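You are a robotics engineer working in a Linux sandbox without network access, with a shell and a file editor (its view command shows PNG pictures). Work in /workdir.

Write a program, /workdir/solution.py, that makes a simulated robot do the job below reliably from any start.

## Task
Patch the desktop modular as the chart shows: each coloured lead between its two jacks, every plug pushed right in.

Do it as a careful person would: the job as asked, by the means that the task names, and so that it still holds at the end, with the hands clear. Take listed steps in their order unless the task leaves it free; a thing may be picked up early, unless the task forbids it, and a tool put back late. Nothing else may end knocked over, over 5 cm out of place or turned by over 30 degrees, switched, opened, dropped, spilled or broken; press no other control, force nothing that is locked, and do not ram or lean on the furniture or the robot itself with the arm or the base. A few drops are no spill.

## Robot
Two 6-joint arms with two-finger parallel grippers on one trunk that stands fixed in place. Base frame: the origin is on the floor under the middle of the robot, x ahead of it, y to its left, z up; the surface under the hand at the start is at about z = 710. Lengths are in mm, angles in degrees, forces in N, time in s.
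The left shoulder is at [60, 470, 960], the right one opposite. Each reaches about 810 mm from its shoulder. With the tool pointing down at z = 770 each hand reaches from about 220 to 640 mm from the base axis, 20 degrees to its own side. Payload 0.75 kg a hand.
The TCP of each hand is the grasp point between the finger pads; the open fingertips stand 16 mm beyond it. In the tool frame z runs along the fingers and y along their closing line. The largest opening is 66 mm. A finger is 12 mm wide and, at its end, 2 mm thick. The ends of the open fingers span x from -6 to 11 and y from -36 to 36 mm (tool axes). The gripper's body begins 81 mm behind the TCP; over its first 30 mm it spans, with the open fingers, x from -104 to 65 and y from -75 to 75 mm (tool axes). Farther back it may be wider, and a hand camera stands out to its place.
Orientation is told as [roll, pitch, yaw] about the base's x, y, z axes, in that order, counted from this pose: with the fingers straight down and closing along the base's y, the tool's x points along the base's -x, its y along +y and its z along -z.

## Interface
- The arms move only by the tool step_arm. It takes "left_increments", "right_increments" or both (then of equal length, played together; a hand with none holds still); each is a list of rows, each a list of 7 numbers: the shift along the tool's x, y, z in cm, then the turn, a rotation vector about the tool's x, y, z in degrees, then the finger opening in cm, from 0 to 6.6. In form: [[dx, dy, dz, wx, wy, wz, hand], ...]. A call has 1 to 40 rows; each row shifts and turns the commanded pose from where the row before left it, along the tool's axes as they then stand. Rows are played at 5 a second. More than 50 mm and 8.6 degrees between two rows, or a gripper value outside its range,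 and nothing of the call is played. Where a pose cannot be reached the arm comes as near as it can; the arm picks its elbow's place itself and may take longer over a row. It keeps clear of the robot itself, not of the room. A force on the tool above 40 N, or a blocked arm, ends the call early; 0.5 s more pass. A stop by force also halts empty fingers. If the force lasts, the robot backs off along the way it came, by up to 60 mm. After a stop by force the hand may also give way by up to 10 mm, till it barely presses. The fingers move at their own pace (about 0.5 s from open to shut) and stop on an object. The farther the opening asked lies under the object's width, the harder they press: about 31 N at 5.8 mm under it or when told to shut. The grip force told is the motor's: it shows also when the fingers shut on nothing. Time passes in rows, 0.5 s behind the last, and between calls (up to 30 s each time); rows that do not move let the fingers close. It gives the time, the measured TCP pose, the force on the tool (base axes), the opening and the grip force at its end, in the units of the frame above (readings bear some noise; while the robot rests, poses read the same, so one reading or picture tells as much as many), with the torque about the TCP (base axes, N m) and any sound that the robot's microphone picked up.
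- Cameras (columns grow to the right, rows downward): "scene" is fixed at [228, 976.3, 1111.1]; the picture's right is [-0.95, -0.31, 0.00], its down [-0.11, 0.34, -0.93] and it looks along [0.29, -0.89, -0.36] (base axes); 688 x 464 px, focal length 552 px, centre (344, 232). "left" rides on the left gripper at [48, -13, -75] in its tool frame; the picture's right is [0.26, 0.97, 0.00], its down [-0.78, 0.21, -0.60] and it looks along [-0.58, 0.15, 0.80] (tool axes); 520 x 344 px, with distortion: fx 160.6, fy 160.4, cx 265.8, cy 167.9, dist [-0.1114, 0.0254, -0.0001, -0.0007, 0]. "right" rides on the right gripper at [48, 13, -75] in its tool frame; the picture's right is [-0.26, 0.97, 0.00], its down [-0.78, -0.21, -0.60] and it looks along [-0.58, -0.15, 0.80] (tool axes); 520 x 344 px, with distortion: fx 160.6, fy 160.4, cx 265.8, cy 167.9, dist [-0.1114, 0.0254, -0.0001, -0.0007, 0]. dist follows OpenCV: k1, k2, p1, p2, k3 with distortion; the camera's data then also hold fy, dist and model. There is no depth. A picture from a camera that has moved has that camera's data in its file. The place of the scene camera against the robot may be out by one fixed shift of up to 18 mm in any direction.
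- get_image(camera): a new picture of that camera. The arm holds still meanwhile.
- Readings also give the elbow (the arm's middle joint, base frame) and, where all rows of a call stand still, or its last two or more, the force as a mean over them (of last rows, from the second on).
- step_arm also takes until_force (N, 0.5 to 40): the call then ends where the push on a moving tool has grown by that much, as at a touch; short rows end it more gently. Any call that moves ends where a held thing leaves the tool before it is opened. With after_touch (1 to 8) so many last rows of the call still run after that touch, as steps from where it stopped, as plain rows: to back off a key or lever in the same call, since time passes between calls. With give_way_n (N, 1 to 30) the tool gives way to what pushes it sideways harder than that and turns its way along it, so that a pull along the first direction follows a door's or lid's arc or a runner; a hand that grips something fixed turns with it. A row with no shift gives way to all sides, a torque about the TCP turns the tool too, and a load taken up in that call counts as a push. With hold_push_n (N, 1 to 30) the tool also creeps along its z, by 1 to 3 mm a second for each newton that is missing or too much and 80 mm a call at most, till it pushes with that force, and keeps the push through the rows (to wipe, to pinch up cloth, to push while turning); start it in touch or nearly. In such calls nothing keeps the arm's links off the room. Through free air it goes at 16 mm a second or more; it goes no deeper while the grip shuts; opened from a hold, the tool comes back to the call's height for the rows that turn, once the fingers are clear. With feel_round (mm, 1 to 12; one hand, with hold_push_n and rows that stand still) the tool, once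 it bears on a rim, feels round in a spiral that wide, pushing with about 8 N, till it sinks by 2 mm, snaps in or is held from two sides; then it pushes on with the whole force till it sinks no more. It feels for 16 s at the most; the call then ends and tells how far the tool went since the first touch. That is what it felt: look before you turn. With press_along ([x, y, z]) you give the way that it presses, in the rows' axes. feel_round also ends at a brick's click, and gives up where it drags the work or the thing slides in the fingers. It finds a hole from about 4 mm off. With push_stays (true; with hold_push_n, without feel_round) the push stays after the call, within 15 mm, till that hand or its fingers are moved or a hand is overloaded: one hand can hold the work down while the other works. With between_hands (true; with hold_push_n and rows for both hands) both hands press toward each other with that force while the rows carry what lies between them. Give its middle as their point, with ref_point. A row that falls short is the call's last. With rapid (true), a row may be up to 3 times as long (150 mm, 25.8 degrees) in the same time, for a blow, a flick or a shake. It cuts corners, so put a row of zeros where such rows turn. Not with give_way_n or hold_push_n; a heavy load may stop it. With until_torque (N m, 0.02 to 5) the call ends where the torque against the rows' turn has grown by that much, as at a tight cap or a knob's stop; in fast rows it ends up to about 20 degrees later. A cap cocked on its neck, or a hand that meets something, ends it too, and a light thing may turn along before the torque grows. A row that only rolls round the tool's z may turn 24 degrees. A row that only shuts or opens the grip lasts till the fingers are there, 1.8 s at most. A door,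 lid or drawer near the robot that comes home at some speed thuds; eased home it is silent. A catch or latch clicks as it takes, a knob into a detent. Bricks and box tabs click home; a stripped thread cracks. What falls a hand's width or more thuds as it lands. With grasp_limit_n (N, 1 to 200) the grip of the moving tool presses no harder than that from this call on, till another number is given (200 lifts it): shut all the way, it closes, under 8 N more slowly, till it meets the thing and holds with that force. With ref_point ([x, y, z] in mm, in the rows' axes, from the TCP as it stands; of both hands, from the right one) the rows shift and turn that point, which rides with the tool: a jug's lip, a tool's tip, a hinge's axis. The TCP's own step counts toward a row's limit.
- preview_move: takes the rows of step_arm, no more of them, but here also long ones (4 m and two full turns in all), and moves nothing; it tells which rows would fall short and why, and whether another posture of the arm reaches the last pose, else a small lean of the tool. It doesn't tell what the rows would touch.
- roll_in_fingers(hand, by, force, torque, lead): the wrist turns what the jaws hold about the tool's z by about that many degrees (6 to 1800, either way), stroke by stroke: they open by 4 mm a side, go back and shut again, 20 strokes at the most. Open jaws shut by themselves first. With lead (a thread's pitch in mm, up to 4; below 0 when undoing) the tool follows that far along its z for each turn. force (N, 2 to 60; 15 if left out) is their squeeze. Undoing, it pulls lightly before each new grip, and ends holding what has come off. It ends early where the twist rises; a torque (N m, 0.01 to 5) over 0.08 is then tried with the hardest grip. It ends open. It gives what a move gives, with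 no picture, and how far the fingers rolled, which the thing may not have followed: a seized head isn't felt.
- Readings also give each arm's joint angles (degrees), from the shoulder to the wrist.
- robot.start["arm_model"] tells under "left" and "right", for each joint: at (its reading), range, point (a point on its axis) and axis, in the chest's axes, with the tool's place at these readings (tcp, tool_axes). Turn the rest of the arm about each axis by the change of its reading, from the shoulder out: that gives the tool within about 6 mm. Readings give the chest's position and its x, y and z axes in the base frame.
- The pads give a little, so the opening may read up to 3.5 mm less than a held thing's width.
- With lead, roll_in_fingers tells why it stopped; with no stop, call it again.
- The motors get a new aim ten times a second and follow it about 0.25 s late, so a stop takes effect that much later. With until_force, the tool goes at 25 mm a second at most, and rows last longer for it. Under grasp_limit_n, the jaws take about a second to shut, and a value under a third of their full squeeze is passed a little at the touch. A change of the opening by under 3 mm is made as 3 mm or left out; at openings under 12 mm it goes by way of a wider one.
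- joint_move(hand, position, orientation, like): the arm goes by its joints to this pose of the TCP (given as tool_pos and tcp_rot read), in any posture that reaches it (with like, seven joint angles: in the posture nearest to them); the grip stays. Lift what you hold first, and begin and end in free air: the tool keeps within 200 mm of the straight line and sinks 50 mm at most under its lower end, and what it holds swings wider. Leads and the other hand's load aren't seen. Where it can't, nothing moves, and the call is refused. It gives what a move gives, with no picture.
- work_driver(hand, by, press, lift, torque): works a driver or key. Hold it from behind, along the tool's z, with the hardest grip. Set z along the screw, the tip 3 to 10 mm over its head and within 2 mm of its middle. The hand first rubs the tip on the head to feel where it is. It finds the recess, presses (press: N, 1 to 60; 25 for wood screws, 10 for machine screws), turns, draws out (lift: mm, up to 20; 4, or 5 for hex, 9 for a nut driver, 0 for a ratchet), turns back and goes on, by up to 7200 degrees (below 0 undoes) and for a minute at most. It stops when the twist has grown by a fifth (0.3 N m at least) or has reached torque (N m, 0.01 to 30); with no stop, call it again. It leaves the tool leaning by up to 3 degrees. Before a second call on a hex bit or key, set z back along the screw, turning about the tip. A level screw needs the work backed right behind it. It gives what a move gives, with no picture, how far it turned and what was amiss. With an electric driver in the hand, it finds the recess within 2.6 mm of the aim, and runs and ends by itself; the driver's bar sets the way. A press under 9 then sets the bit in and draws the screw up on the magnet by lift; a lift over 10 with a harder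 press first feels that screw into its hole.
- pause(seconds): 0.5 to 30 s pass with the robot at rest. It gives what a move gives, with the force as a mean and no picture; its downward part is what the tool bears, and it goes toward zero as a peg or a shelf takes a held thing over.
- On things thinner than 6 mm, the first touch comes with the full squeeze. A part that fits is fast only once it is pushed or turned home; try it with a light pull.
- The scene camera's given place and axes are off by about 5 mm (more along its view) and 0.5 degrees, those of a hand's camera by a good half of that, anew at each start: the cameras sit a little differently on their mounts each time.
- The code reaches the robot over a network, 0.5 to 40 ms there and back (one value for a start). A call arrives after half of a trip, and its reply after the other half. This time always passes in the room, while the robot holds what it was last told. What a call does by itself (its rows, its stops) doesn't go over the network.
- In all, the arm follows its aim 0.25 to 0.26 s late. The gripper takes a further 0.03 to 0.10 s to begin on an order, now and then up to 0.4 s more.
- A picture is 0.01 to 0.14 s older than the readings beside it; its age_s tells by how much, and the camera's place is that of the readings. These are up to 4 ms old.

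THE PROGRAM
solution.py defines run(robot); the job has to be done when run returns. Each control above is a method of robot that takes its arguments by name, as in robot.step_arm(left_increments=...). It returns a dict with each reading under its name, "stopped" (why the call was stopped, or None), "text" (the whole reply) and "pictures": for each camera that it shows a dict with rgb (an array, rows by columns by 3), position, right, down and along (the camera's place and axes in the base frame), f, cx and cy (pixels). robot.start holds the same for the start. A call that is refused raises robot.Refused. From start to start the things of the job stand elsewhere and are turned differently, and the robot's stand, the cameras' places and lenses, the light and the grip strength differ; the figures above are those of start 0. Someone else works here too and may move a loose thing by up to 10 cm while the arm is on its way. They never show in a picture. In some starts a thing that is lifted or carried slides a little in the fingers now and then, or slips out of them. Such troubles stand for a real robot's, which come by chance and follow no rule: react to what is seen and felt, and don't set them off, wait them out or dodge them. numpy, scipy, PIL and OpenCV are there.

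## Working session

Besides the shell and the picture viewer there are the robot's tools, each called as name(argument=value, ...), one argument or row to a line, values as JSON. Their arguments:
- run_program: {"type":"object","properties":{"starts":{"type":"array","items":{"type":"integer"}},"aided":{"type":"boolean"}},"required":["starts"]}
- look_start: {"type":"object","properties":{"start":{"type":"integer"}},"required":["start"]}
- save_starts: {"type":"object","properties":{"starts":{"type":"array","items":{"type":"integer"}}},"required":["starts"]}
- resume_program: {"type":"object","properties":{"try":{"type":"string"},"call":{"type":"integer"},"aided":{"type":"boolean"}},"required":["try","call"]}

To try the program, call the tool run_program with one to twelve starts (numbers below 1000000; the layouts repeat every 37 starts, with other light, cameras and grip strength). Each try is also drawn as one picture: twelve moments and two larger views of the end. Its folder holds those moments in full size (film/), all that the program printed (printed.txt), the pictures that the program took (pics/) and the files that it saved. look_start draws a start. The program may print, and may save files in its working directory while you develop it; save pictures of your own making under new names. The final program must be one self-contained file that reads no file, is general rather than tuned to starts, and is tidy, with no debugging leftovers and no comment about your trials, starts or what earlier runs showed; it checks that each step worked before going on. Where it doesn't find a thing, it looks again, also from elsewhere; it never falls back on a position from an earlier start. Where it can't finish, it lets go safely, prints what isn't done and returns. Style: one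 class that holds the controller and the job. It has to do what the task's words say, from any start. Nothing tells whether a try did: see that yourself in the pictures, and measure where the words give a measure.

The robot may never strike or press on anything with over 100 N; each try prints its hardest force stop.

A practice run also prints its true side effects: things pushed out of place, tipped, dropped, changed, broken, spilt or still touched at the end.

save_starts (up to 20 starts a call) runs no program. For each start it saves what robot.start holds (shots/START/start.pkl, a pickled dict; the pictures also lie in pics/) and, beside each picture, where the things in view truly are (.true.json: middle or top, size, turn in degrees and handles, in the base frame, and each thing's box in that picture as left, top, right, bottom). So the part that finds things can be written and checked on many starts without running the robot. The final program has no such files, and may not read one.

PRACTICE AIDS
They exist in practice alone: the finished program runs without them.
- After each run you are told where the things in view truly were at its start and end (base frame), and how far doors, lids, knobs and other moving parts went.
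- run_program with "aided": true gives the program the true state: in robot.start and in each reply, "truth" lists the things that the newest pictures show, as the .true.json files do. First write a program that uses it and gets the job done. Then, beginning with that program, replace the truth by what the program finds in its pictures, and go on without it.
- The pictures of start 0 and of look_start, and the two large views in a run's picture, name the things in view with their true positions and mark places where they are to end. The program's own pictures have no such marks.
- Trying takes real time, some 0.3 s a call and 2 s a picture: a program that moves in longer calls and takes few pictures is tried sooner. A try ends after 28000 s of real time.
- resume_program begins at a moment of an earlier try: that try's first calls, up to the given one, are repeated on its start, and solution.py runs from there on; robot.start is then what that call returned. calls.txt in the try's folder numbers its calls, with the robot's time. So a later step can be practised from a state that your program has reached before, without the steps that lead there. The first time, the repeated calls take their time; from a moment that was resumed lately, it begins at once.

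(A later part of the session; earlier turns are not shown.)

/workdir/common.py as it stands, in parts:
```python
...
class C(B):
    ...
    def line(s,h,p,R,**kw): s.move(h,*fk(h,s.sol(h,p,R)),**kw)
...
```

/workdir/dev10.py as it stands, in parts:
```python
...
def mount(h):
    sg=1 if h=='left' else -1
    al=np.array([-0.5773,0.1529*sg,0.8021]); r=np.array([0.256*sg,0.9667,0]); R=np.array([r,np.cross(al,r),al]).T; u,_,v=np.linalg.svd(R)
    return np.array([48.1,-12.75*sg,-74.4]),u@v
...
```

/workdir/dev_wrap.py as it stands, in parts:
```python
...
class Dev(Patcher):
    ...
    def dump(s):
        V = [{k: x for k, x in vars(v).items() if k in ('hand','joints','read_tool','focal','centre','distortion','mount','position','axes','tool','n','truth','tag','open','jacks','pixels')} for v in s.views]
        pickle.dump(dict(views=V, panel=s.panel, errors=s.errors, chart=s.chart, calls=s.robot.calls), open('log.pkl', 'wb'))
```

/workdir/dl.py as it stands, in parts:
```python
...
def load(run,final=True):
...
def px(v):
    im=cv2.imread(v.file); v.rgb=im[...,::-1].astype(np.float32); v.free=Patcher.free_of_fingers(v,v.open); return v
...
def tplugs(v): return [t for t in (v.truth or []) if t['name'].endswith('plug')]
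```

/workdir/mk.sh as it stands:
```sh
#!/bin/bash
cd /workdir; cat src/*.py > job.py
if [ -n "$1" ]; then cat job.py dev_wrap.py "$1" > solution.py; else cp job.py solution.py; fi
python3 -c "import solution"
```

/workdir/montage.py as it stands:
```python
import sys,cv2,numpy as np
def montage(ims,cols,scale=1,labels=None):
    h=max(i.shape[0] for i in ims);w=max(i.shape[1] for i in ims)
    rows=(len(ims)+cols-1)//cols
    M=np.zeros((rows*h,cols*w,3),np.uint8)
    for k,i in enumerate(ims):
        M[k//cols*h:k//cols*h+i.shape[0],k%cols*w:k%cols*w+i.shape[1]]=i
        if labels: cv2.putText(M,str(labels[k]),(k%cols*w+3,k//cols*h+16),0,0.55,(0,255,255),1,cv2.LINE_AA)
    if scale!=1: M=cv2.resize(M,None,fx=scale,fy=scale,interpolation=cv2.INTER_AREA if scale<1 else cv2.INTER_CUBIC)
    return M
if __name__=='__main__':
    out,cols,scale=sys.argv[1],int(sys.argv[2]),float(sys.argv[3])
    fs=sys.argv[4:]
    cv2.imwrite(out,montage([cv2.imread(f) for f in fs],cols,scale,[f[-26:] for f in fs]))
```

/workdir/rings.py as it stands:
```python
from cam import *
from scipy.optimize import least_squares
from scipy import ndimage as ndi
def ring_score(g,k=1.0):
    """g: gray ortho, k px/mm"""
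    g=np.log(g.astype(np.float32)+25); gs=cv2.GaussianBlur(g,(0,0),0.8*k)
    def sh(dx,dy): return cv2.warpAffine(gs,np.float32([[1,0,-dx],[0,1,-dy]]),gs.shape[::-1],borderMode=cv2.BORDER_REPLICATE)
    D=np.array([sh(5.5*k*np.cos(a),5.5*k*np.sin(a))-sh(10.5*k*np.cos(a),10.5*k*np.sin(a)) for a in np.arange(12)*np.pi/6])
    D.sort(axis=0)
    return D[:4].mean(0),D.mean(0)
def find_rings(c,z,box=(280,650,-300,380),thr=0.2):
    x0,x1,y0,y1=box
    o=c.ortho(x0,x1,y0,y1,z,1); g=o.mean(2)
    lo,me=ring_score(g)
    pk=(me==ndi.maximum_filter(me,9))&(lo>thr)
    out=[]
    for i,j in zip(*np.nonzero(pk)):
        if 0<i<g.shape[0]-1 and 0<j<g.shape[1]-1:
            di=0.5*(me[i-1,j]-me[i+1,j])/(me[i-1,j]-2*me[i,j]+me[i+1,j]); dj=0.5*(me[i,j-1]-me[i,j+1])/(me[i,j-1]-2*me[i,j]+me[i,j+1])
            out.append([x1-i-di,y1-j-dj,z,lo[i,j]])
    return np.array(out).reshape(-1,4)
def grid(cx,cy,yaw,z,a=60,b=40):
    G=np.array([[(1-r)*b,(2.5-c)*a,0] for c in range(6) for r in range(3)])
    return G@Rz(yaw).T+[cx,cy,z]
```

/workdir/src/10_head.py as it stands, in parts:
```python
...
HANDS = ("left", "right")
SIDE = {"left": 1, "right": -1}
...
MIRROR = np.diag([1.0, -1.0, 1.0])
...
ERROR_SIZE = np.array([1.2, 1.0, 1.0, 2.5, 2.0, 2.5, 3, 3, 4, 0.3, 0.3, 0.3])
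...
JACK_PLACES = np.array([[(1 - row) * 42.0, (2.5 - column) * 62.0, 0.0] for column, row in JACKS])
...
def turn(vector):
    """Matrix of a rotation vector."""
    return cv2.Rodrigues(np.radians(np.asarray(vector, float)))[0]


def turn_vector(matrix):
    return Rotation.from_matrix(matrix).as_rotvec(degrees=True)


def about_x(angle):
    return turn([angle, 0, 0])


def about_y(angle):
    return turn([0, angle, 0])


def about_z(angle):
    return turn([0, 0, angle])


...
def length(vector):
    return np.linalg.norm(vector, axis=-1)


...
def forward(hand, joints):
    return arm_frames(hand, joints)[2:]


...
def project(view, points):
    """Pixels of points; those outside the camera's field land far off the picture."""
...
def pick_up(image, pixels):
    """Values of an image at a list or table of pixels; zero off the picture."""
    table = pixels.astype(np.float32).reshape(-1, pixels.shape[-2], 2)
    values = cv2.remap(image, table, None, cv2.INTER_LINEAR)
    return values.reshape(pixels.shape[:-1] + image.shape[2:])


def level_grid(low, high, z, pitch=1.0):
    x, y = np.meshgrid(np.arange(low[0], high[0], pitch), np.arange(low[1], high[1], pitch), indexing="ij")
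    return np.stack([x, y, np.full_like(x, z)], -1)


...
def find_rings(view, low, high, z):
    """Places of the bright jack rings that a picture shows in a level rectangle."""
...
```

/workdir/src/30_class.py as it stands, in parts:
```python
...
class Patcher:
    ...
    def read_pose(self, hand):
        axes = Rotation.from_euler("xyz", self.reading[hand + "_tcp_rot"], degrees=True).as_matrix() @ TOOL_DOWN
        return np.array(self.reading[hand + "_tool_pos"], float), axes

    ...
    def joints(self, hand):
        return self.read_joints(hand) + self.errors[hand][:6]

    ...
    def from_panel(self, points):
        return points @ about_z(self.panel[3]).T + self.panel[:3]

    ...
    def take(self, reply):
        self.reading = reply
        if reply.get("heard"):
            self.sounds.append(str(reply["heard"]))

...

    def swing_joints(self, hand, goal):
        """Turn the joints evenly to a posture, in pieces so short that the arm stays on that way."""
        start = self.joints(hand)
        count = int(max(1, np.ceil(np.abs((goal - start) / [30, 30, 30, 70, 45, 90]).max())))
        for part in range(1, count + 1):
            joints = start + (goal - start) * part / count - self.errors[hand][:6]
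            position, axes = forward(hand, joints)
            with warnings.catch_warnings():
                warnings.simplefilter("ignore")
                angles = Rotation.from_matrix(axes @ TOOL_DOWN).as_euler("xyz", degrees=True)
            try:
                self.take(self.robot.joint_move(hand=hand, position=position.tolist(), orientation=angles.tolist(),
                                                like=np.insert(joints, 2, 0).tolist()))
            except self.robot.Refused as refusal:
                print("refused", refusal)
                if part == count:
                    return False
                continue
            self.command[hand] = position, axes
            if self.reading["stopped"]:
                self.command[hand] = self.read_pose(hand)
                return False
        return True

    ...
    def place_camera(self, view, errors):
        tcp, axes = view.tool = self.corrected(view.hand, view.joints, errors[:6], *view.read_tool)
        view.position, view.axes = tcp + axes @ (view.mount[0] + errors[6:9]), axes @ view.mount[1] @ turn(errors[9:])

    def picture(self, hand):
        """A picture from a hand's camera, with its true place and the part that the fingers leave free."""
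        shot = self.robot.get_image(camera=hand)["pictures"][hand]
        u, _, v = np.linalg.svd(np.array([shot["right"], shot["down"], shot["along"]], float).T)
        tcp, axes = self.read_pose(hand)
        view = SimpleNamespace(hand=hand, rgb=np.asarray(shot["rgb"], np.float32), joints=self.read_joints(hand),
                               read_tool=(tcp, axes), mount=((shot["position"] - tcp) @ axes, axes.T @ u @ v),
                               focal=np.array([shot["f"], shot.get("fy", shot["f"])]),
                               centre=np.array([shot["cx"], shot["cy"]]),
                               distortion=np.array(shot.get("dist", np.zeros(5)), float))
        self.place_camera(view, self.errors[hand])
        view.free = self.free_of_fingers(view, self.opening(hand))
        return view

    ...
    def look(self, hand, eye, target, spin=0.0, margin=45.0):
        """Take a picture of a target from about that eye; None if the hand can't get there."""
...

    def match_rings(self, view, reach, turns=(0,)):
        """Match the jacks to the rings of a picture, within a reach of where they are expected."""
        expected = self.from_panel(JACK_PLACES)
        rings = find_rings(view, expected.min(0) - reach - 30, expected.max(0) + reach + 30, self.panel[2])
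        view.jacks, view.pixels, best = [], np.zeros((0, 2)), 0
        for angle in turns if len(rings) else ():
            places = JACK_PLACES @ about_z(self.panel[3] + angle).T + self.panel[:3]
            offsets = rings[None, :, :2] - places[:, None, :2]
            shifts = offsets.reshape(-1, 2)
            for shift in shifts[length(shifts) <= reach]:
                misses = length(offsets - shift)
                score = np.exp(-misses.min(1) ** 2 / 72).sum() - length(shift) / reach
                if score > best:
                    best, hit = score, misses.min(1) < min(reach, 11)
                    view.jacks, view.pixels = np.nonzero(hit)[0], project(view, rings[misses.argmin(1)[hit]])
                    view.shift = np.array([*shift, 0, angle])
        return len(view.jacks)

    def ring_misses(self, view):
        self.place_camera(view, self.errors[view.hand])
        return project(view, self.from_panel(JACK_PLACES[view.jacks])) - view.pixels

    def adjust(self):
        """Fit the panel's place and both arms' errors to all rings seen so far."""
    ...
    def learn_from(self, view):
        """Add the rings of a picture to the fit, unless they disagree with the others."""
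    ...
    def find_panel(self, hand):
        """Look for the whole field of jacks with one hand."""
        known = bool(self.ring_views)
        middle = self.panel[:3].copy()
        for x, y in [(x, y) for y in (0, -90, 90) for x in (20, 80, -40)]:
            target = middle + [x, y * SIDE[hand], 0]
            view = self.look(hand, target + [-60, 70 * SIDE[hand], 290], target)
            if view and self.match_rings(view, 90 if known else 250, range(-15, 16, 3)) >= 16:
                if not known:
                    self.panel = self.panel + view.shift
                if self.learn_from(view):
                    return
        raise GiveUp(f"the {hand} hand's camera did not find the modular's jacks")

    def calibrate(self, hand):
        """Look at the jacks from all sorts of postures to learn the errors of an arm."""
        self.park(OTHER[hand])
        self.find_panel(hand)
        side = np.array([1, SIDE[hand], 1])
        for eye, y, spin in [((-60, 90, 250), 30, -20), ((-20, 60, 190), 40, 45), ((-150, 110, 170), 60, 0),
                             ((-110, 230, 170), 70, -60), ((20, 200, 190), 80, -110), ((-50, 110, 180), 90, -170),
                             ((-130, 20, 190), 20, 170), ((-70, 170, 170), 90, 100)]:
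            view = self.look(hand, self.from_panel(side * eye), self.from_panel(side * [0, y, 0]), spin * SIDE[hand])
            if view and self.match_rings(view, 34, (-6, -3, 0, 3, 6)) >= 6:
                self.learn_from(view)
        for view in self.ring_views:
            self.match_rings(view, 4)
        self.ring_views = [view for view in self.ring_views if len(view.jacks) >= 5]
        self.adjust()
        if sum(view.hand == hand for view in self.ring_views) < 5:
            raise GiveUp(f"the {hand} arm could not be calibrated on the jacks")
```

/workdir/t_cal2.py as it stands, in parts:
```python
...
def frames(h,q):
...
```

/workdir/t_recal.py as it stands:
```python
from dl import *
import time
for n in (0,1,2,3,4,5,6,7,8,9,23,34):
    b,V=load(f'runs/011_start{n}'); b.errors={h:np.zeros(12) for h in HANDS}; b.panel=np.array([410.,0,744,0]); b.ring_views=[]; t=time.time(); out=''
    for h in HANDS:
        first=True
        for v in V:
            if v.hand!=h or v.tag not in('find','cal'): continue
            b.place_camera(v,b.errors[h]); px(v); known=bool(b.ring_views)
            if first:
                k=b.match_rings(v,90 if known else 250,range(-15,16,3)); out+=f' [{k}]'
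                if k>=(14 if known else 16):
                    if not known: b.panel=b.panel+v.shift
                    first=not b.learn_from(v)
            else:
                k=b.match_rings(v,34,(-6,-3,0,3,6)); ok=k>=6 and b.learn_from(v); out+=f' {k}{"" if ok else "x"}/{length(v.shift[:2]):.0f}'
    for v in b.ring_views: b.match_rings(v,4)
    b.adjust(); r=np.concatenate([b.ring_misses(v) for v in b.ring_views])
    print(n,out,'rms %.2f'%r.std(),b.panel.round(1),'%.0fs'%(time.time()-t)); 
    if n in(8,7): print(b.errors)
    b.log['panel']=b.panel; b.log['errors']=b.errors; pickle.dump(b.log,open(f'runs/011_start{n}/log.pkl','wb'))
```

View /workdir/v/a.png

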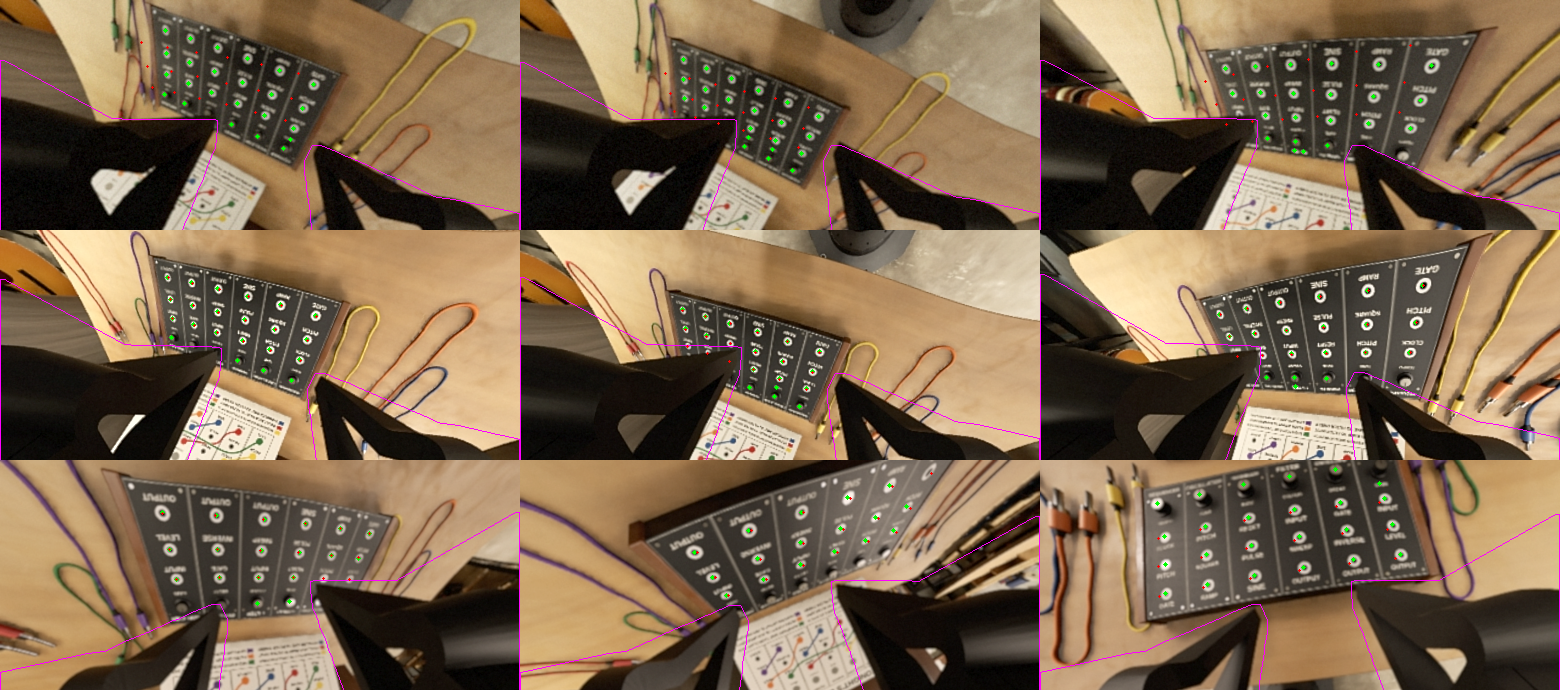

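```bash
cd /workdir && python3 - <<'E'
s=open('src/30_class.py').read()
a=s.index("    def match_rings("); e=s.index("    def ring_misses(")
s=s[:a]+'''    def match_rings(self, view, reach):
        """Match the jacks to the rings of a picture, within a reach of where they are expected."""
        expected = self.from_panel(JACK_PLACES)
        rings = find_rings(view, expected.min(0) - reach - 30, expected.max(0) + reach + 30, self.panel[2])
        view.jacks, view.pixels = [], np.zeros((0, 2))
        if len(rings):
            jacks, matches, view.shift = match_grid(expected[:, :2], rings[:, :2], reach)
            view.jacks, view.pixels = jacks, project(view, rings[matches])
        return len(view.jacks)

'''+s[e:]
s=s.replace("90 if known else 250, range(-15, 16, 3)) >= 16","100 if known else 250) >= 16").replace("self.match_rings(view, 34, (-6, -3, 0, 3, 6))","self.match_rings(view, 34)")
s=s.replace("self.panel = self.panel + view.shift","self.panel = self.panel + [*view.shift, 0, 0]")
open('src/30_class.py','w').write(s)
s=open('src/10_head.py').read()
s+='''
def match_grid(expected, seen, reach):
    """Pair expected points with seen ones, allowing for a shift within reach and a little skew.

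    Gives the indices into both lists and the shift of the middle.
    """
    middle = expected.mean(0)
    basis = np.column_stack([(expected - middle) / 100, np.ones(len(expected))])
    offsets = seen[None] - expected[:, None]
    best, result = 0, ([], [], np.zeros(2))
    for anchor, index in zip(*np.nonzero(length(offsets) <= reach)):
        field = np.tile(offsets[anchor, index], (len(expected), 1))
        for radius, limit in ((80, 13), (140, 11), (400, 9), (400, 6)) if reach > 10 else ((400, 3),):
            misses = length(offsets - field[:, None])
            near = (misses.min(1) < limit) & (length(expected - expected[anchor]) < radius)
            wanted = offsets[near, misses.argmin(1)[near]]
            normal = basis[near].T @ basis[near] + np.diag([0.05, 0.05, 1e-6])
            warp = np.linalg.solve(normal, basis[near].T @ wanted)
            field = basis @ warp
        score = near.sum() - length(warp[2]) / reach - np.sum(warp[:2] ** 2) / 400
        if score > best:
            best, result = score, (np.nonzero(near)[0], misses.argmin(1)[near], warp[2])
    return result

'''
open('src/10_head.py','w').write(s)
s=open('t_recal.py').read()
s=s.replace("90 if known else 250,range(-15,16,3))","100 if known else 250)").replace("34,(-6,-3,0,3,6))","34)").replace("b.panel+v.shift","b.panel+[*v.shift,0,0]").replace("k>=(14 if known else 16)","k>=14")
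s=s.replace("k=b.match_rings(v,34); ok=k>=6 and b.learn_from(v); out+=f' {k}{\"\" if ok else \"x\"}/{length(v.shift[:2]):.0f}'","k=b.match_rings(v,34); sh=length(v.shift); ok=k>=6 and b.learn_from(v); out+=f' {k}{\"\" if ok else \"x\"}/{sh:.0f}'")
s=s.replace("    if n in(8,7): print(b.errors)\n","    pickle.dump([{k:x for k,x in vars(v).items() if k not in('rgb','free')} for v in b.ring_views],open(f'v/rv{n}.pkl','wb'))\n")
open('t_recal.py','w').write(s)
E
./mk.sh dev_survey.py; sed -i 's/< 1.2$/< 2.0/' job.py; python3 t_recal.py
cat > t_model.py <<'E'
from dl import *
from t_cal2 import frames
def fit(n,extra):
    b,_=load(f'runs/011_start{n}'); V=[SimpleNamespace(**d) for d in pickle.load(open(f'v/rv{n}.pkl','rb'))]
    for v in V: v.tau=frames(v.hand,v.joints)[2]; v.f0=v.focal.copy(); v.c0=v.centre.copy(); v.d0=v.distortion.copy()
    def f(x):
        b.panel=x[:4]; E={'left':x[4:16],'right':x[16:28]}; X={'left':x[28:40],'right':x[40:52]}
        out=[E[h]/ERROR_SIZE*.3 for h in HANDS]+[x[28:]*0.1]
        for v in V:
            e=E[v.hand].copy(); u=X[v.hand]
            if 'f' in extra: v.focal=v.f0*(1+u[0]/100)
            if 'c' in extra: v.centre=v.c0+u[1:3]; v.distortion=v.d0+[u[3]/100,0,0,0,0]
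            if 't' in extra: e[1:6]+=u[4:9]*v.tau[1:6]*[.1,.1,1,1,1]
            if 's' in extra: e[1:6]+=u[4:9]*np.tanh(v.tau[1:6]/0.05)*[0,0,1,1,1]
            b.place_camera(v,e); P=b.from_panel(JACK_PLACES[v.jacks])
            if 'b' in extra: P=(P-b.panel[:3])@turn([u[9],u[10],0]).T+b.panel[:3]+[0,0,u[11]]
            out.append((project(v,P)-v.pixels).ravel())
        return np.concatenate(out)
    r=least_squares(f,np.concatenate([b.panel,b.errors['left'],b.errors['right'],np.zeros(24)]),loss='soft_l1',f_scale=.5,max_nfev=12)
    return r.fun[48:].std(),r.x
for n in (2,4,8,9,7):
    for ex in ('','f','fc','t','s','b'):
        s,x=fit(n,ex); print(n,ex,'%.3f'%s,'z %.1f'%x[2],x[28:40][x[28:40].round(3)!=0],x[40:][x[40:].round(3)!=0])
E
python3 t_model.py
```

```text
0  [18] 16/2 8/1 17/3 14/0 11/1 12/0 18/1 8/1 [15] 9/4 16/6 11/3 11/1 14/1 18/0 8/2 rms 0.20 [392.9  57.7 743.   -2.7] 8s
1  [15] 18/4 16/1 9/2 17/5 11/1 12/1 13/1 18/1 8/2 [16] 9/2 18/2 12/1 12/1 13/1 18/1 8/1 rms 0.24 [461.6   6.2 743.2  -0. ] 8s
2  [18] 16/2 9/6 18/5 14/1 13/1 13/1 18/1 8/1 [16] 8/7 18/8 11/8 12x/10 12x/6 18/6 8x/7 rms 0.18 [411.  -53.1 742.3   4.7] 9s
3  [15] 18/0 16/1 9/2 18/2 14/4 12/3 13/0 18/0 8x/4 [17] 8/3 16/5 13/2 14/2 11/1 18/1 9/0 rms 0.26 [461.4  -5.3 745.    4. ] 8s
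4  [18] 17/0 14/1 16/2 8/1 17/4 14/3 14/1 13/1 18/2 8/4 [18] 16/3 8/5 17/5 9/3 11/4 13x/1 18x/4 8x/4 rms 0.44 [ 439.3 -105.4  739.1    1.9] 9s
5  [15] 18/1 8/2 16/0 8/4 18/3 14/2 12/1 13/1 18/1 8/2 [13] [16] 16/2 9/3 17/2 12/4 13/1 13/0 18/2 8/0 rms 0.27 [484.6 -52.5 743.7   1.9] 9s
6  [17] 18/1 9/2 16/2 15/1 17/1 11/1 18/0 9/2 [15] 9/4 18/1 13/1 13/1 12/0 18/2 8/1 rms 0.25 [413.4   6.  742.7  -7.4] 8s
7  [16] 18/3 8/2 17/4 12/0 12/1 12/1 18/1 8/4 [15] 8/6 17/4 12/2 14/1 13/1 18/1 8/2 rms 0.36 [466.5  48.6 743.7  -4.3] 7s
8  [18] 15/5 17/2 18/3 8/2 15/10 11/2 13/3 11/1 15/2 7/1 [18] 16/7 8/2 17/3 13/5 14/1 12/1 18/2 8/1 rms 0.39 [ 423.5 -116.2  743.2    1.7] 9s
9  [18] 17/1 8/1 17/10 13/3 14/2 13/1 18/0 8x/5 [16] 8/5 17/2 12/1 13/1 13/0 18/1 8/0 rms 0.21 [412.2  -4.9 748.   -3.9] 7s
23  [18] 16/1 9/3 17/3 15/1 13/0 13/1 18/2 8/1 [14] 8/10 17/13 11/2 12/2 12/1 18/2 8/3 rms 0.34 [394.3 -66.6 742.5   1.4] 7s
34  [16] 16/3 9/2 17/1 10/2 11/1 12/2 18/1 9/0 [16] 9/1 18/2 12/1 11/1 13/1 18/1 8/1 rms 0.18 [457.8   5.8 742.6  -4.4] 6s
2  0.165 z 742.0 [] []
2 f 0.164 z 742.2 [0.18] [0.32]
2 fc 0.129 z 742.0 [-0.39 -0.9  -1.29  0.08] [1.22 1.02 1.56 0.07]
2 t 0.130 z 743.8 [ 0.39  0.28 -0.31  0.07 -1.52] [-2.62  4.29  0.35 -0.76 -0.03]
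2 s 0.153 z 742.0 [-0.04  0.03 -0.12] [ 0.05 -0.84 -1.41]
2 b 0.148 z 745.0 [-0.18 -0.16 -0.96] [-0.76 -0.67  0.96]
4  0.435 z 738.9 [] []
4 f 0.427 z 739.1 [0.46] [-0.66]
4 fc 0.407 z 739.3 [ 0.12 -0.63 -1.39  0.27] [-0.89 -0.57 -1.25  0.07]
4 t 0.259 z 741.1 [ 0.32  3.11 -0.39  0.36 -4.24] [-0.91  2.41  0.5   2.1  -0.49]
4 s 0.338 z 738.0 [-0.04  0.15  0.12] [0.29 4.87 0.22]
4 b 0.366 z 738.0 [-0.78  0.09  7.71] [-1.44  1.63 -7.71]
8  0.392 z 743.1 [] []
8 f 0.392 z 743.1 [0.02] [-0.04]
8 fc 0.389 z 743.3 [ 0.05 -0.53 -0.16 -0.16] [-0.2   0.35 -1.05  0.  ]
8 t 0.294 z 743.7 [-0.59  0.33  0.74 -0.38  2.82] [-0.03  2.27  0.3   0.09 -0.69]
8 s 0.363 z 742.8 [ 0.17 -0.03  0.2 ] [ 0.   -0.03  0.19]
8 b 0.363 z 745.6 [-0.03 -0.45  1.38] [ 0.42  0.2  -1.38]
9  0.212 z 748.1 [] []
9 f 0.212 z 748.1 [-0.36] [0.14]
9 fc 0.193 z 748.2 [-0.44 -1.04 -0.41 -0.06] [ 0.06 -0.67 -0.27  0.  ]
9 t 0.190 z 749.1 [-0.02  1.13 -0.27 -0.13 -3.16] [ 0.23  0.24 -0.06  0.36  2.8 ]
9 s 0.203 z 748.4 [-0.08 -0.02 -0.25] [-0.02  0.02  0.19]
9 b 0.167 z 745.9 [ 0.21 -0.52  0.74] [-0.38 -0.42 -0.74]
7  0.365 z 743.6 [] []
7 f 0.364 z 743.7 [-0.04] [0.44]
7 fc 0.347 z 743.7 [ 0.41 -0.72  1.98 -0.01] [ 0.01 -1.4  -1.17  0.18]
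7 t 0.251 z 743.9 [ 1.21 -3.29 -0.16  0.09 -2.9 ] [-0.32  1.18  0.27  0.49  1.64]
7 s 0.327 z 743.4 [-0.06 -0.04 -0.44] [0.05 0.1  0.2 ]
7 b 0.352 z 745.5 [-0.07  0.38 -3.81] [ 0.24 -0.39  3.81]
```

```bash
cd /workdir && sed -i 's/< 1.2$/< 2.5/' src/30_class.py && cat > dev_many.py <<'E'
def run(robot):
    b = Dev(robot); rng = np.random.default_rng(1)
    try:
        for h in HANDS:
            sg = SIDE[h]
            b.tag = 'cal'; b.calibrate(h); b.tag = 'many'
            for i in range(55):
                eye = np.array([rng.uniform(-170, 30), rng.uniform(0, 230)*sg, rng.uniform(150, 230)])
                q0 = b.joints(h)
                v = b.look(h, b.from_panel(eye), b.from_panel(np.array([0, eye[1]*0.4, 0])), rng.uniform(-180, 180))
                if v: v.jacks = b.joints(h) - q0
    except Exception: print(traceback.format_exc())
    b.dump()
E
./mk.sh dev_many.py
```

```text
(no output)
```

run_program(
  starts=[4,7],
)

```text
start 4: the program ran to its end; ended at 436 s after 398 calls; force stops 0; side effects: none; picture: runs/012_start4/film.png
truly, at the start (base frame, mm): blue patch lead middle [497.0, 290.0, 713.0]; blue patch plug middle [626.0, 338.0, 717.0], turned -60.0 degrees; blue patch plug middle [646.0, 303.0, 717.0], turned -60.0 degrees; orange patch lead middle [409.0, 243.0, 713.0]; orange patch plug middle [558.0, 251.0, 717.0], turned -95.0 degrees; orange patch plug middle [554.0, 211.0, 717.0], turned -95.0 degrees; yellow patch lead middle [450.0, 137.0, 713.0]; yellow patch plug middle [595.0, 169.0, 717.0], turned -85.0 degrees; yellow patch plug middle [599.0, 129.0, 717.0], turned -85.0 degrees; purple patch lead middle [438.0, -360.0, 713.0]; purple patch plug middle [584.0, -337.0, 717.0], turned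 -89.0 degrees; green patch lead middle [571.0, -395.0, 713.0]; green patch plug middle [716.0, -398.0, 717.0], turned -126.0 degrees; green patch plug middle [693.0, -431.0, 717.0], turned -126.0 degrees; red patch lead middle [475.0, -618.0, 713.0]; red patch plug middle [592.0, -526.0, 717.0], turned -60.0 degrees
truly, at the end (base frame, mm): blue patch lead middle [497.0, 290.0, 713.0]; blue patch plug middle [626.0, 338.0, 717.0], turned -60.0 degrees; orange patch lead middle [409.0, 243.0, 713.0]; orange patch plug middle [554.0, 211.0, 717.0], turned -95.0 degrees; yellow patch lead middle [450.0, 137.0, 713.0]; yellow patch plug middle [595.0, 169.0, 717.0], turned -85.0 degrees; yellow patch plug middle [599.0, 129.0, 717.0], turned -85.0 degrees; purple patch lead middle [438.0, -360.0, 713.0]; purple patch plug middle [584.0, -337.0, 717.0], turned -89.0 degrees; purple patch plug middle [585.0, -377.0, 717.0], turned -88.0 degrees; green patch lead middle [571.0, -395.0, 713.0]; green patch plug middle [716.0, -398.0, 717.0], turned -126.0 degrees; green patch plug middle [693.0, -431.0, 717.0], turned -126.0 degrees; red patch lead middle [475.0, -618.0, 713.0]; red patch plug middle [592.0, -526.0, 717.0], turned -60.0 degrees; red patch plug middle [612.0, -561.0, 717.0], turned -60.0 degrees
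refused it found no way there; nothing moved
refused it found no way there; nothing moved

start 7: the program ran to its end; ended at 426 s after 411 calls; force stops 0; side effects: none; picture: runs/012_start7/film.png
truly, at the start (base frame, mm): blue patch lead middle [474.0, 471.0, 713.0]; blue patch plug middle [613.0, 523.0, 717.0], turned -77.0 degrees; blue patch plug middle [622.0, 484.0, 717.0], turned -77.0 degrees; orange patch lead middle [435.0, 403.0, 714.0]; orange patch plug middle [587.0, 421.0, 717.0], turned -92.0 degrees; orange patch plug middle [576.0, 390.0, 717.0], turned -82.0 degrees; yellow patch lead middle [398.0, 358.0, 714.0]; yellow patch plug middle [541.0, 334.0, 717.0], turned -111.0 degrees; yellow patch plug middle [536.0, 297.0, 717.0], turned -107.0 degrees; purple patch lead middle [421.0, -223.0, 713.0]; purple patch plug middle [565.0, -187.0, 717.0], turned -84.0 degrees; purple patch plug middle [569.0, -227.0, 717.0], turned -84.0 degrees; green patch lead middle [462.0, -311.0, 714.0]; green patch plug middle [605.0, -270.0, 717.0], turned -83.0 degrees; green patch plug middle [610.0, -309.0, 717.0], turned -82.0 degrees; red patch lead middle [493.0, -348.0, 714.0]
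truly, at the end (base frame, mm): blue patch lead middle [474.0, 471.0, 713.0]; blue patch plug middle [613.0, 523.0, 717.0], turned -77.0 degrees; blue patch plug middle [622.0, 484.0, 717.0], turned -77.0 degrees; orange patch lead middle [435.0, 403.0, 714.0]; yellow patch lead middle [398.0, 358.0, 714.0]; purple patch lead middle [421.0, -223.0, 713.0]; purple patch plug middle [565.0, -187.0, 717.0], turned -84.0 degrees; purple patch plug middle [569.0, -227.0, 717.0], turned -84.0 degrees; green patch lead middle [462.0, -311.0, 714.0]; green patch plug middle [605.0, -270.0, 717.0], turned -83.0 degrees; green patch plug middle [610.0, -309.0, 717.0], turned -82.0 degrees; red patch lead middle [493.0, -348.0, 714.0]; red patch plug middle [633.0, -386.0, 717.0], turned -113.0 degrees; red patch plug middle [625.0, -419.0, 717.0], turned -114.0 degrees; envelope decay knob middle [546.0, -48.0, 749.0], turned to 135.0 degrees (shut 0.0, open 270.0); filter colour knob middle [550.0, 14.0, 749.0], turned to 135.0 degrees (shut 0.0, open 270.0)
truly, parts that move: envelope decay knob turns from 0 (shut) to 270 (open) degrees: 135 at the start, 135 to 135 on the way, 135 at the end; filter colour knob turns from 0 (shut) to 270 (open) degrees: 135 at the start, 135 to 135 on the way, 135 at the end
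```

```bash
cd /workdir && cat > t_many.py <<'E'
from dl import *
from t_cal2 import frames
import matplotlib; matplotlib.use('Agg'); import matplotlib.pyplot as plt
fig,ax=plt.subplots(4,6,figsize=(17,9)); row=0
for n in (4,7):
    b,V=load(f'runs/012_start{n}'); W=[]
    for v in V:
        if v.tag!='many': continue
        v.dq=v.jacks; px(v)
        if b.match_rings(v,20)>=9: W.append(v)
        del v.rgb,v.free
    b.ring_views=W; b.adjust(); print(n,len(W),b.panel,b.errors)
    for v in W:
        b.ring_misses(v); p0,R0=v.position.copy(),v.axes.copy(); P=b.from_panel(JACK_PLACES[v.jacks])
        def f(x): v.position=p0+x[:3]; v.axes=turn(x[3:])@R0; return (project(v,P)-v.pixels).ravel()
        r=least_squares(f,np.zeros(6),loss='soft_l1',f_scale=.3); v.d=r.x; v.rms=r.fun.std()
        Pj,A,v.tau=frames(v.hand,v.joints); v.J=np.concatenate([np.cross(A,p0-Pj)*np.pi/180,A],1).T; v.R=v.tool[1]
    pickle.dump((b.panel,b.errors,[vars(v) for v in W]),open(f'v/many{n}.pkl','wb'))
    for h in HANDS:
        U=[v for v in W if v.hand==h]; D=np.array([np.r_[v.d[:3],v.R.T@v.d[3:]] for v in U]); print(h,len(U),D.std(0),np.mean([v.rms for v in U]))
        E=np.array([np.linalg.solve(v.J.T@np.diag([1,1,1,9,9,9])@v.J+0.3*np.eye(6),v.J.T@np.diag([1,1,1,9,9,9])@v.d) for v in U])
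        for j in range(6): ax[row,j].scatter([v.tau[j] if j else v.joints[0] for v in U],E[:,j],c=[np.sign(v.dq[j]) for v in U],s=14,cmap='coolwarm')
        row+=1
plt.tight_layout(); plt.savefig('v/a.png',dpi=80)
E
python3 t_many.py
```

```text
Traceback (most recent call last):
  File "/workdir/t_many.py", line 3, in <module>
    import matplotlib; matplotlib.use('Agg'); import matplotlib.pyplot as plt
    ^^^^^^^^^^^^^^^^^
ModuleNotFoundError: No module named 'matplotlib'
```

```bash
cd /workdir && cat >> dl.py <<'E'
def scatter(x,y,c=None,w=270,h=190,yl=None,title=''):
    im=np.full((h,w,3),255,np.uint8); x=np.array(x,float); y=np.array(y,float); yl=yl or (y.min()-1e-6,y.max()+1e-6)
    X=lambda a:int(8+(a-x.min())/(np.ptp(x)+1e-9)*(w-16)); Y=lambda a:int(h-8-(a-yl[0])/(yl[1]-yl[0])*(h-16))
    cv2.line(im,(0,Y(0)),(w,Y(0)),(200,200,200)); cv2.line(im,(X(0),0),(X(0),h),(200,200,200)); cv2.rectangle(im,(0,0),(w-1,h-1),(0,0,0))
    for i in range(len(x)): cv2.circle(im,(X(x[i]),Y(y[i])),2,(0,0,220) if c is not None and c[i]>0 else (220,0,0),-1)
    cv2.putText(im,f'{title} x {x.min():.2f}..{x.max():.2f} y {yl[0]:.1f}..{yl[1]:.1f}',(3,12),0,0.38,(0,0,0),1,cv2.LINE_AA); return im
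E
python3 - <<'E'
s=open('/workdir/t_many.py').read()
s=s.replace("import matplotlib; matplotlib.use('Agg'); import matplotlib.pyplot as plt\nfig,ax=plt.subplots(4,6,figsize=(17,9)); row=0","ims=[];row=0")
s=s.replace("ax[row,j].scatter([v.tau[j] if j else v.joints[0] for v in U],E[:,j],c=[np.sign(v.dq[j]) for v in U],s=14,cmap='coolwarm')","ims.append(scatter([v.tau[j] if j else v.joints[0] for v in U],E[:,j],[np.sign(v.dq[j]) for v in U],yl=(-1,1),title=f'q{j+1}'))")
s=s.replace("plt.tight_layout(); plt.savefig('v/a.png',dpi=80)","cv2.imwrite('v/a.png',montage(ims,6))")
open('/workdir/t_many.py','w').write(s)
E
python3 t_many.py
```

```text
4 104 [ 441.55 -105.75  742.7     1.46] {'left': array([-1.65,  0.43, -0.32,  4.27, -1.64, -1.97, -0.34, -1.22,  0.19, -0.25, -0.19, -0.06]), 'right': array([ 0.11,  0.59, -0.61, -1.58, -0.9 , -2.1 ,  2.45,  1.34, -2.61, -0.28, -0.22, -0.03])}
left 54 [0.79 0.82 0.64 0.32 0.26 0.2 ] 0.05802723803638989
right 50 [0.68 0.51 0.6  0.24 0.22 0.15] 0.06393338272877584
7 104 [466.93  48.59 745.29  -4.11] {'left': array([ 2.33,  0.05,  0.21, -5.41, -1.9 ,  1.29, -1.43,  2.84, -0.  , -0.08, -0.06,  0.03]), 'right': array([ 0.09,  0.1 , -0.41, -0.69,  1.1 , -1.79,  0.75, -0.07,  0.2 , -0.27,  0.17, -0.08])}
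left 54 [1.13 0.84 0.71 0.41 0.41 0.15] 0.06483644709841968
right 50 [0.51 0.41 0.54 0.17 0.16 0.07] 0.0624015819545715
```

View /workdir/v/a.png

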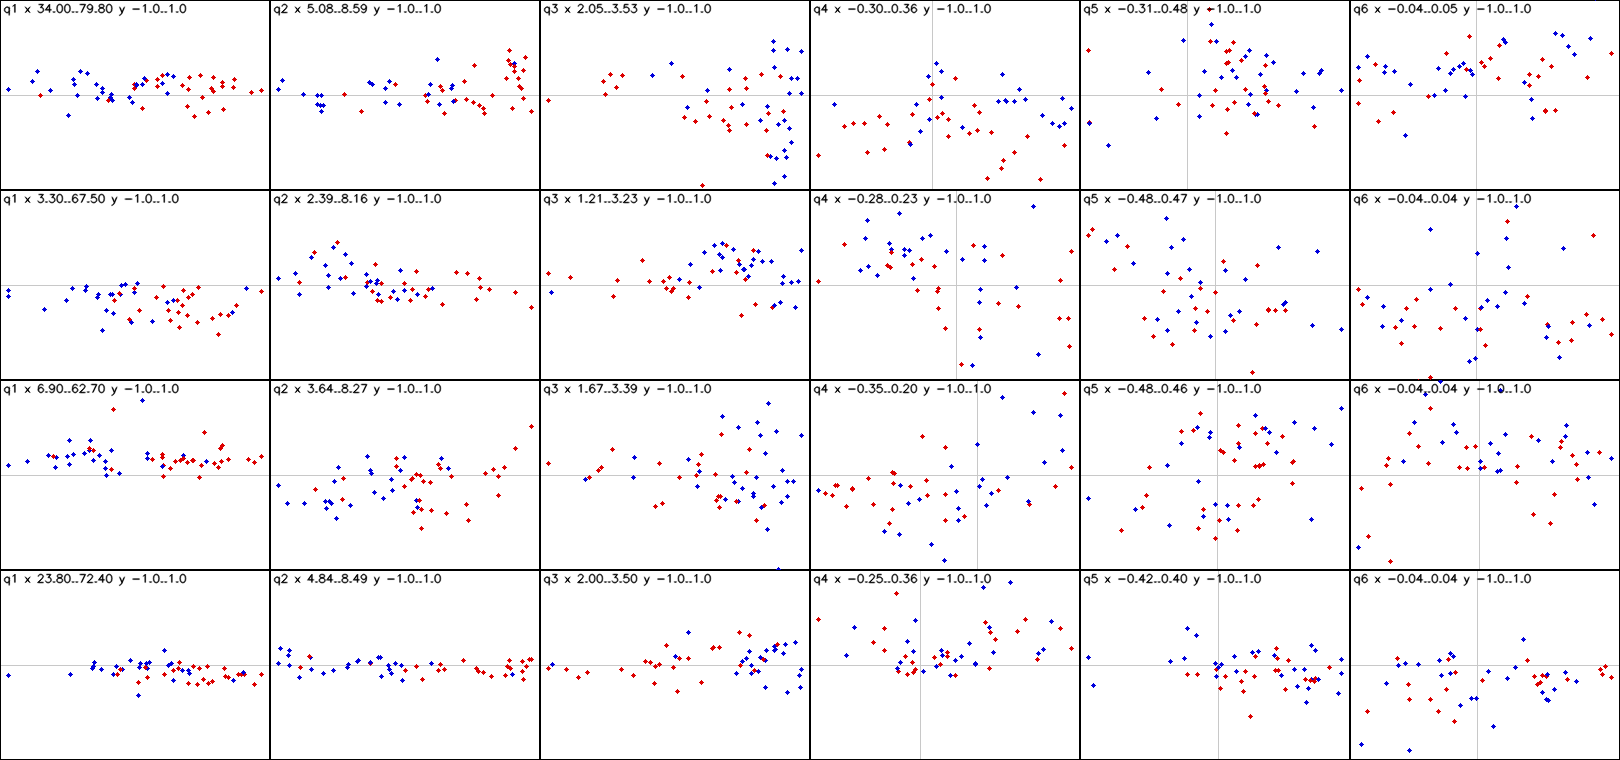

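```bash
cd /workdir && cat > t_reg.py <<'E'
from dl import *
from t_cal2 import frames
W=np.array([1,1,1,3,3,3.])
def link_frames(h,q):
    R=np.eye(3); out=[]
    for f in (about_z(q[0]),about_y(q[1]),about_y(q[2]-90),about_x(q[3]),about_y(q[4]),about_x(q[5])):
        out.append(R if h=='right' else MIRROR@R); R=R@f
    return out
def rigid(R,o,p,rot=True,tr=True):
    c=[]
    if tr: c+= [np.r_[a,0,0,0] for a in R.T]
    if rot: c+=[np.r_[np.cross(a,p-o)*np.pi/180,a] for a in R.T]
    return np.array(c).T
for n in (4,7):
    panel,err,V=pickle.load(open(f'v/many{n}.pkl','rb')); V=[SimpleNamespace(**v) for v in V]
    for h in HANDS:
        U=[v for v in V if v.hand==h]; y=np.array([v.d*W for v in U]); res=[]
        def base(v): return [v.J,rigid(v.R,v.position,v.position),rigid(np.eye(3),panel[:3],v.position)]
        s=lambda v,k=1:np.sin(k*np.radians(v.joints)); c=lambda v,k=1:np.cos(k*np.radians(v.joints))
        M={'none':lambda v:[], 'gear':lambda v:[v.J*v.joints/90],'sin':lambda v:[v.J*s(v),v.J*c(v)],'sin2':lambda v:[v.J*s(v,2),v.J*c(v,2)],'tau':lambda v:[v.J*v.tau/[1,5,2,.3,.3,.04]],'sgn':lambda v:[v.J*np.tanh(v.tau/[1,1,1,.03,.03,.005])],'dir':lambda v:[v.J*np.sign(v.dq)],
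           'axes':lambda v:[rigid(R,o,v.position,tr=False) for R,o in zip(link_frames(h,v.joints),frames(h,v.joints)[0])],
           'len':lambda v:[rigid(R,o,v.position,rot=False) for R,o in zip(link_frames(h,v.joints),frames(h,v.joints)[0])],
           'tilt':lambda v:[rigid(np.eye(3),v.tool[0],v.position)*g for g in v.R[2]], 'lin':lambda v:[rigid(np.eye(3),v.tool[0],v.position)*g for g in (v.tool[0]-panel[:3])/100]}
        for name,f in M.items():
            A=np.array([np.concatenate(base(v)+f(v),1)*W[:,None] for v in U]); e=[]
            for k in range(6):
                te=np.arange(len(U))%6==k; a=A[~te].reshape(-1,A.shape[2]); x=np.linalg.solve(a.T@a+0.02*np.eye(a.shape[1]),a.T@y[~te].ravel()); e.append(y[te]-A[te]@x)
            res.append(f'{name} {np.concatenate(e).std():.2f}')
            if name in sys.argv: print(x[18:])
        print(n,h,' | '.join(res))
E
python3 t_reg.py
```

```text
4 left none 0.64 | gear 0.65 | sin 0.65 | sin2 0.66 | tau 0.64 | sgn 0.64 | dir 0.62 | axes 0.65 | len 0.63 | tilt 0.63 | lin 0.65
4 right none 0.48 | gear 0.49 | sin 0.48 | sin2 0.49 | tau 0.49 | sgn 0.49 | dir 0.47 | axes 0.49 | len 0.47 | tilt 0.49 | lin 0.49
7 left none 0.96 | gear 0.99 | sin 0.99 | sin2 1.00 | tau 0.97 | sgn 0.97 | dir 0.98 | axes 1.03 | len 0.99 | tilt 0.96 | lin 0.98
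7 right none 0.38 | gear 0.38 | sin 0.38 | sin2 0.38 | tau 0.38 | sgn 0.38 | dir 0.38 | axes 0.38 | len 0.38 | tilt 0.37 | lin 0.36
```

```bash
cd /workdir && cat > t_reg2.py <<'E'
exec(open('t_reg.py').read().split("for n in (4,7):")[0])
import json
for n in (4,7):
    panel,err,V=pickle.load(open(f'v/many{n}.pkl','rb')); V=[SimpleNamespace(**v) for v in V]
    for h in HANDS:
        U=[v for v in V if v.hand==h]; y=np.array([v.d*W for v in U])
        m=np.array([np.r_[v.mount[0],turn_vector(v.mount[1]@U[0].mount[1].T)] for v in U]); 
        fkd=np.array([np.r_[v.read_tool[0]-forward(h,v.joints)[0],turn_vector(v.read_tool[1]@forward(h,v.joints)[1].T)] for v in U])
        print(n,h,'mount sd',m.std(0),'fk',fkd.mean(0),fkd.std(0))
        m-=m.mean(0)
        A=np.array([np.concatenate([v.J,rigid(v.R,v.position,v.position),rigid(np.eye(3),panel[:3],v.position),np.r_[v.R@a[:3],0,0,0][:,None],np.r_[0,0,0,v.R@a[3:]][:,None]],1)*W[:,None] for v,a in zip(U,m)])
        a=A.reshape(-1,A.shape[2]); x=np.linalg.solve(a.T@a+0.02*np.eye(a.shape[1]),a.T@y.ravel()); r=y-A@x; print('   coef',x[-2:],r.std(), (r/W).std(0))
        if n==7 and h=='left':
            for v,e in list(zip(U,r/W))[:16]: print('    ',v.joints.round(0),'res pos',(v.R.T@e[:3]).round(1),'rot',(v.R.T@e[3:]).round(2))
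print(open(V[0].file.replace('png','json')).read()[:600])
E
python3 t_reg2.py
```

```text
4 left mount sd [0.49 0.47 0.25 0.08 0.06 0.07] fk [ 0.01  0.   -0.05 -0.02  0.01  0.03] [0.24 0.23 0.33 0.05 0.05 0.05]
   coef [-0.85 -2.18] 0.5210261775301535 [0.61 0.44 0.47 0.15 0.21 0.16]
4 right mount sd [0.26 0.28 0.17 0.07 0.06 0.07] fk [ 0.07 -0.03 -0.02  0.02  0.02 -0.05] [0.24 0.24 0.3  0.05 0.06 0.06]
   coef [-0.86 -1.35] 0.4115669318735599 [0.54 0.35 0.44 0.1  0.17 0.09]
7 left mount sd [0.49 0.5  0.22 0.04 0.05 0.03] fk [ 0.02 -0.01 -0.04 -0.02  0.02  0.04] [0.26 0.28 0.29 0.05 0.06 0.06]
   coef [-0.52  0.83] 0.8879114265781862 [1.04 0.71 0.67 0.25 0.33 0.36]
     [ 26.  17. 133. 123.  22.  79.] res pos [ 0.7 -0.3 -0.5] rot [ 0.05 -0.07  0.08]
     [41. 21. 95.  7. 44.  4.] res pos [ 0.3 -0.3  0.7] rot [ 0.04 -0.2  -0.02]
     [42. 38. 68.  5. 63. 53.] res pos [-0.3  0.2  0.2] rot [0.03 0.02 0.03]
     [ 25.  18. 115.  59.  29. -44.] res pos [-0.7 -0.2  0.2] rot [-0.01 -0.15  0.16]
     [ 55.  22. 107. -38.  33.   5.] res pos [ 0.3 -0.1  0.4] rot [ 0.05  0.07 -0.06]
     [  46.   31.   88.   -1.   50. -137.] res pos [0.2 0.2 0.3] rot [ 0.32 -0.06  0.02]
     [  28.   36.   73.   26.   72. -107.] res pos [ 0.2 -0.6 -0.2] rot [-0.11 -0.03  0.02]
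     [ 41.   2. 137. -61.   7. -28.] res pos [ 1.3  0.1 -0.5] rot [-0.11 -0.04 -0.22]
     [  30.   13.  122. -135.  -16.  -32.] res pos [ 0.2  0.  -0.4] rot [ 0.14  0.15 -0.05]
     [ 63.  16. 124. -73.  34. -23.] res pos [ 0.7  0.1 -0.1] rot [ 0.15  0.04 -0.05]
     [ 27.  23.  95.  30.  52. -77.] res pos [ 0.4 -1.   0.3] rot [-0.31 -0.15  0.03]
     [26. 28. 97. 38. 44. 95.] res pos [-0.4  0.3 -0.5] rot [ 0.31 -0.01  0.08]
     [ 30.   6. 145. -16. -19. 156.] res pos [ 1.   2.9 -0. ] rot [-1.47  0.76 -0.14]
     [  48.   11.  135. -116.   16.   20.] res pos [ 0.9 -0.2 -0.1] rot [-0.04 -0.06 -0.12]
     [  18.   29.   82. -141.  -65.  148.] res pos [ 0.3 -0.8  0.2] rot [ 0.02 -0.24  0.07]
     [ 54.  23. 104. -36.  34. 159.] res pos [-0.3 -0.8  0.2] rot [ 0.09 -0.2  -0.08]
7 right mount sd [0.2  0.18 0.14 0.03 0.03 0.03] fk [ 0.03  0.05 -0.05  0.02  0.02 -0.03] [0.28 0.26 0.33 0.05 0.05 0.06]
   coef [-0.18 -0.12] 0.3431434052603963 [0.39 0.35 0.39 0.09 0.14 0.06]
{"position": [423.9, 286.0, 901.4], "right": [-0.0397, -0.7984, 0.6008], "down": [-0.9835, 0.1373, 0.1175], "along": [-0.1764, -0.5862, -0.7907], "f": 160.6, "cx": 265.8, "cy": 167.9, "fy": 160.4, "dist": [-0.1114, 0.0254, -0.0001, -0.0007, 0], "model": "radial", "age_s": 0.028}
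```

```bash
cd /workdir && python3 - <<'E'
s=open('src/30_class.py').read()
s=s.replace('''        shot = self.robot.get_image(camera=hand)''','''        self.wait_for_rest(hand)
        shot = self.robot.get_image(camera=hand)''')
s=s.replace('''    def swing_joints(''','''    def wait_for_rest(self, hand):
        for _ in range(4):
            before = self.read_pose(hand)[0]
            self.take(self.robot.pause(seconds=0.6))
            if length(self.read_pose(hand)[0] - before) < 0.5:
                break

    def swing_joints(''')
open('src/30_class.py','w').write(s)
E
./mk.sh dev_survey.py
python3 - <<'E'
from dl import *
ims=[]
for n in (0,1,2,3,4,5,6,7,9,23,34):
    b,V=load(f'runs/011_start{n}'); row={}
    for v in V:
        if v.tag not in('A','survey'): continue
        px(v)
        for t in tplugs(v):
            P=np.array(t['centre'],float); yaw=(t['yaw']+180)%180-90; R=about_z(yaw)
            G=level_grid((-62,-22),(52,22),0,0.7)[::-1,::-1]@R.T+P; p=project(v,G)
            if pick_up(v.free,p).min()>0.99:
                d=length(P-v.position)**2/(v.position[2]-P[2]); k=t['name'].split()[0]
                if k not in row or d<row[k][0]: row[k]=(d,pick_up(v.rgb,p)[...,::-1].astype(np.uint8))
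    ims+=[row[k][1] if k in row else np.zeros((163,63,3),np.uint8) for k in('yellow','orange','blue','purple','green','red')]
cv2.imwrite('v/a.png',montage(ims,24,1.05))
E
```

```text
(no output)
```

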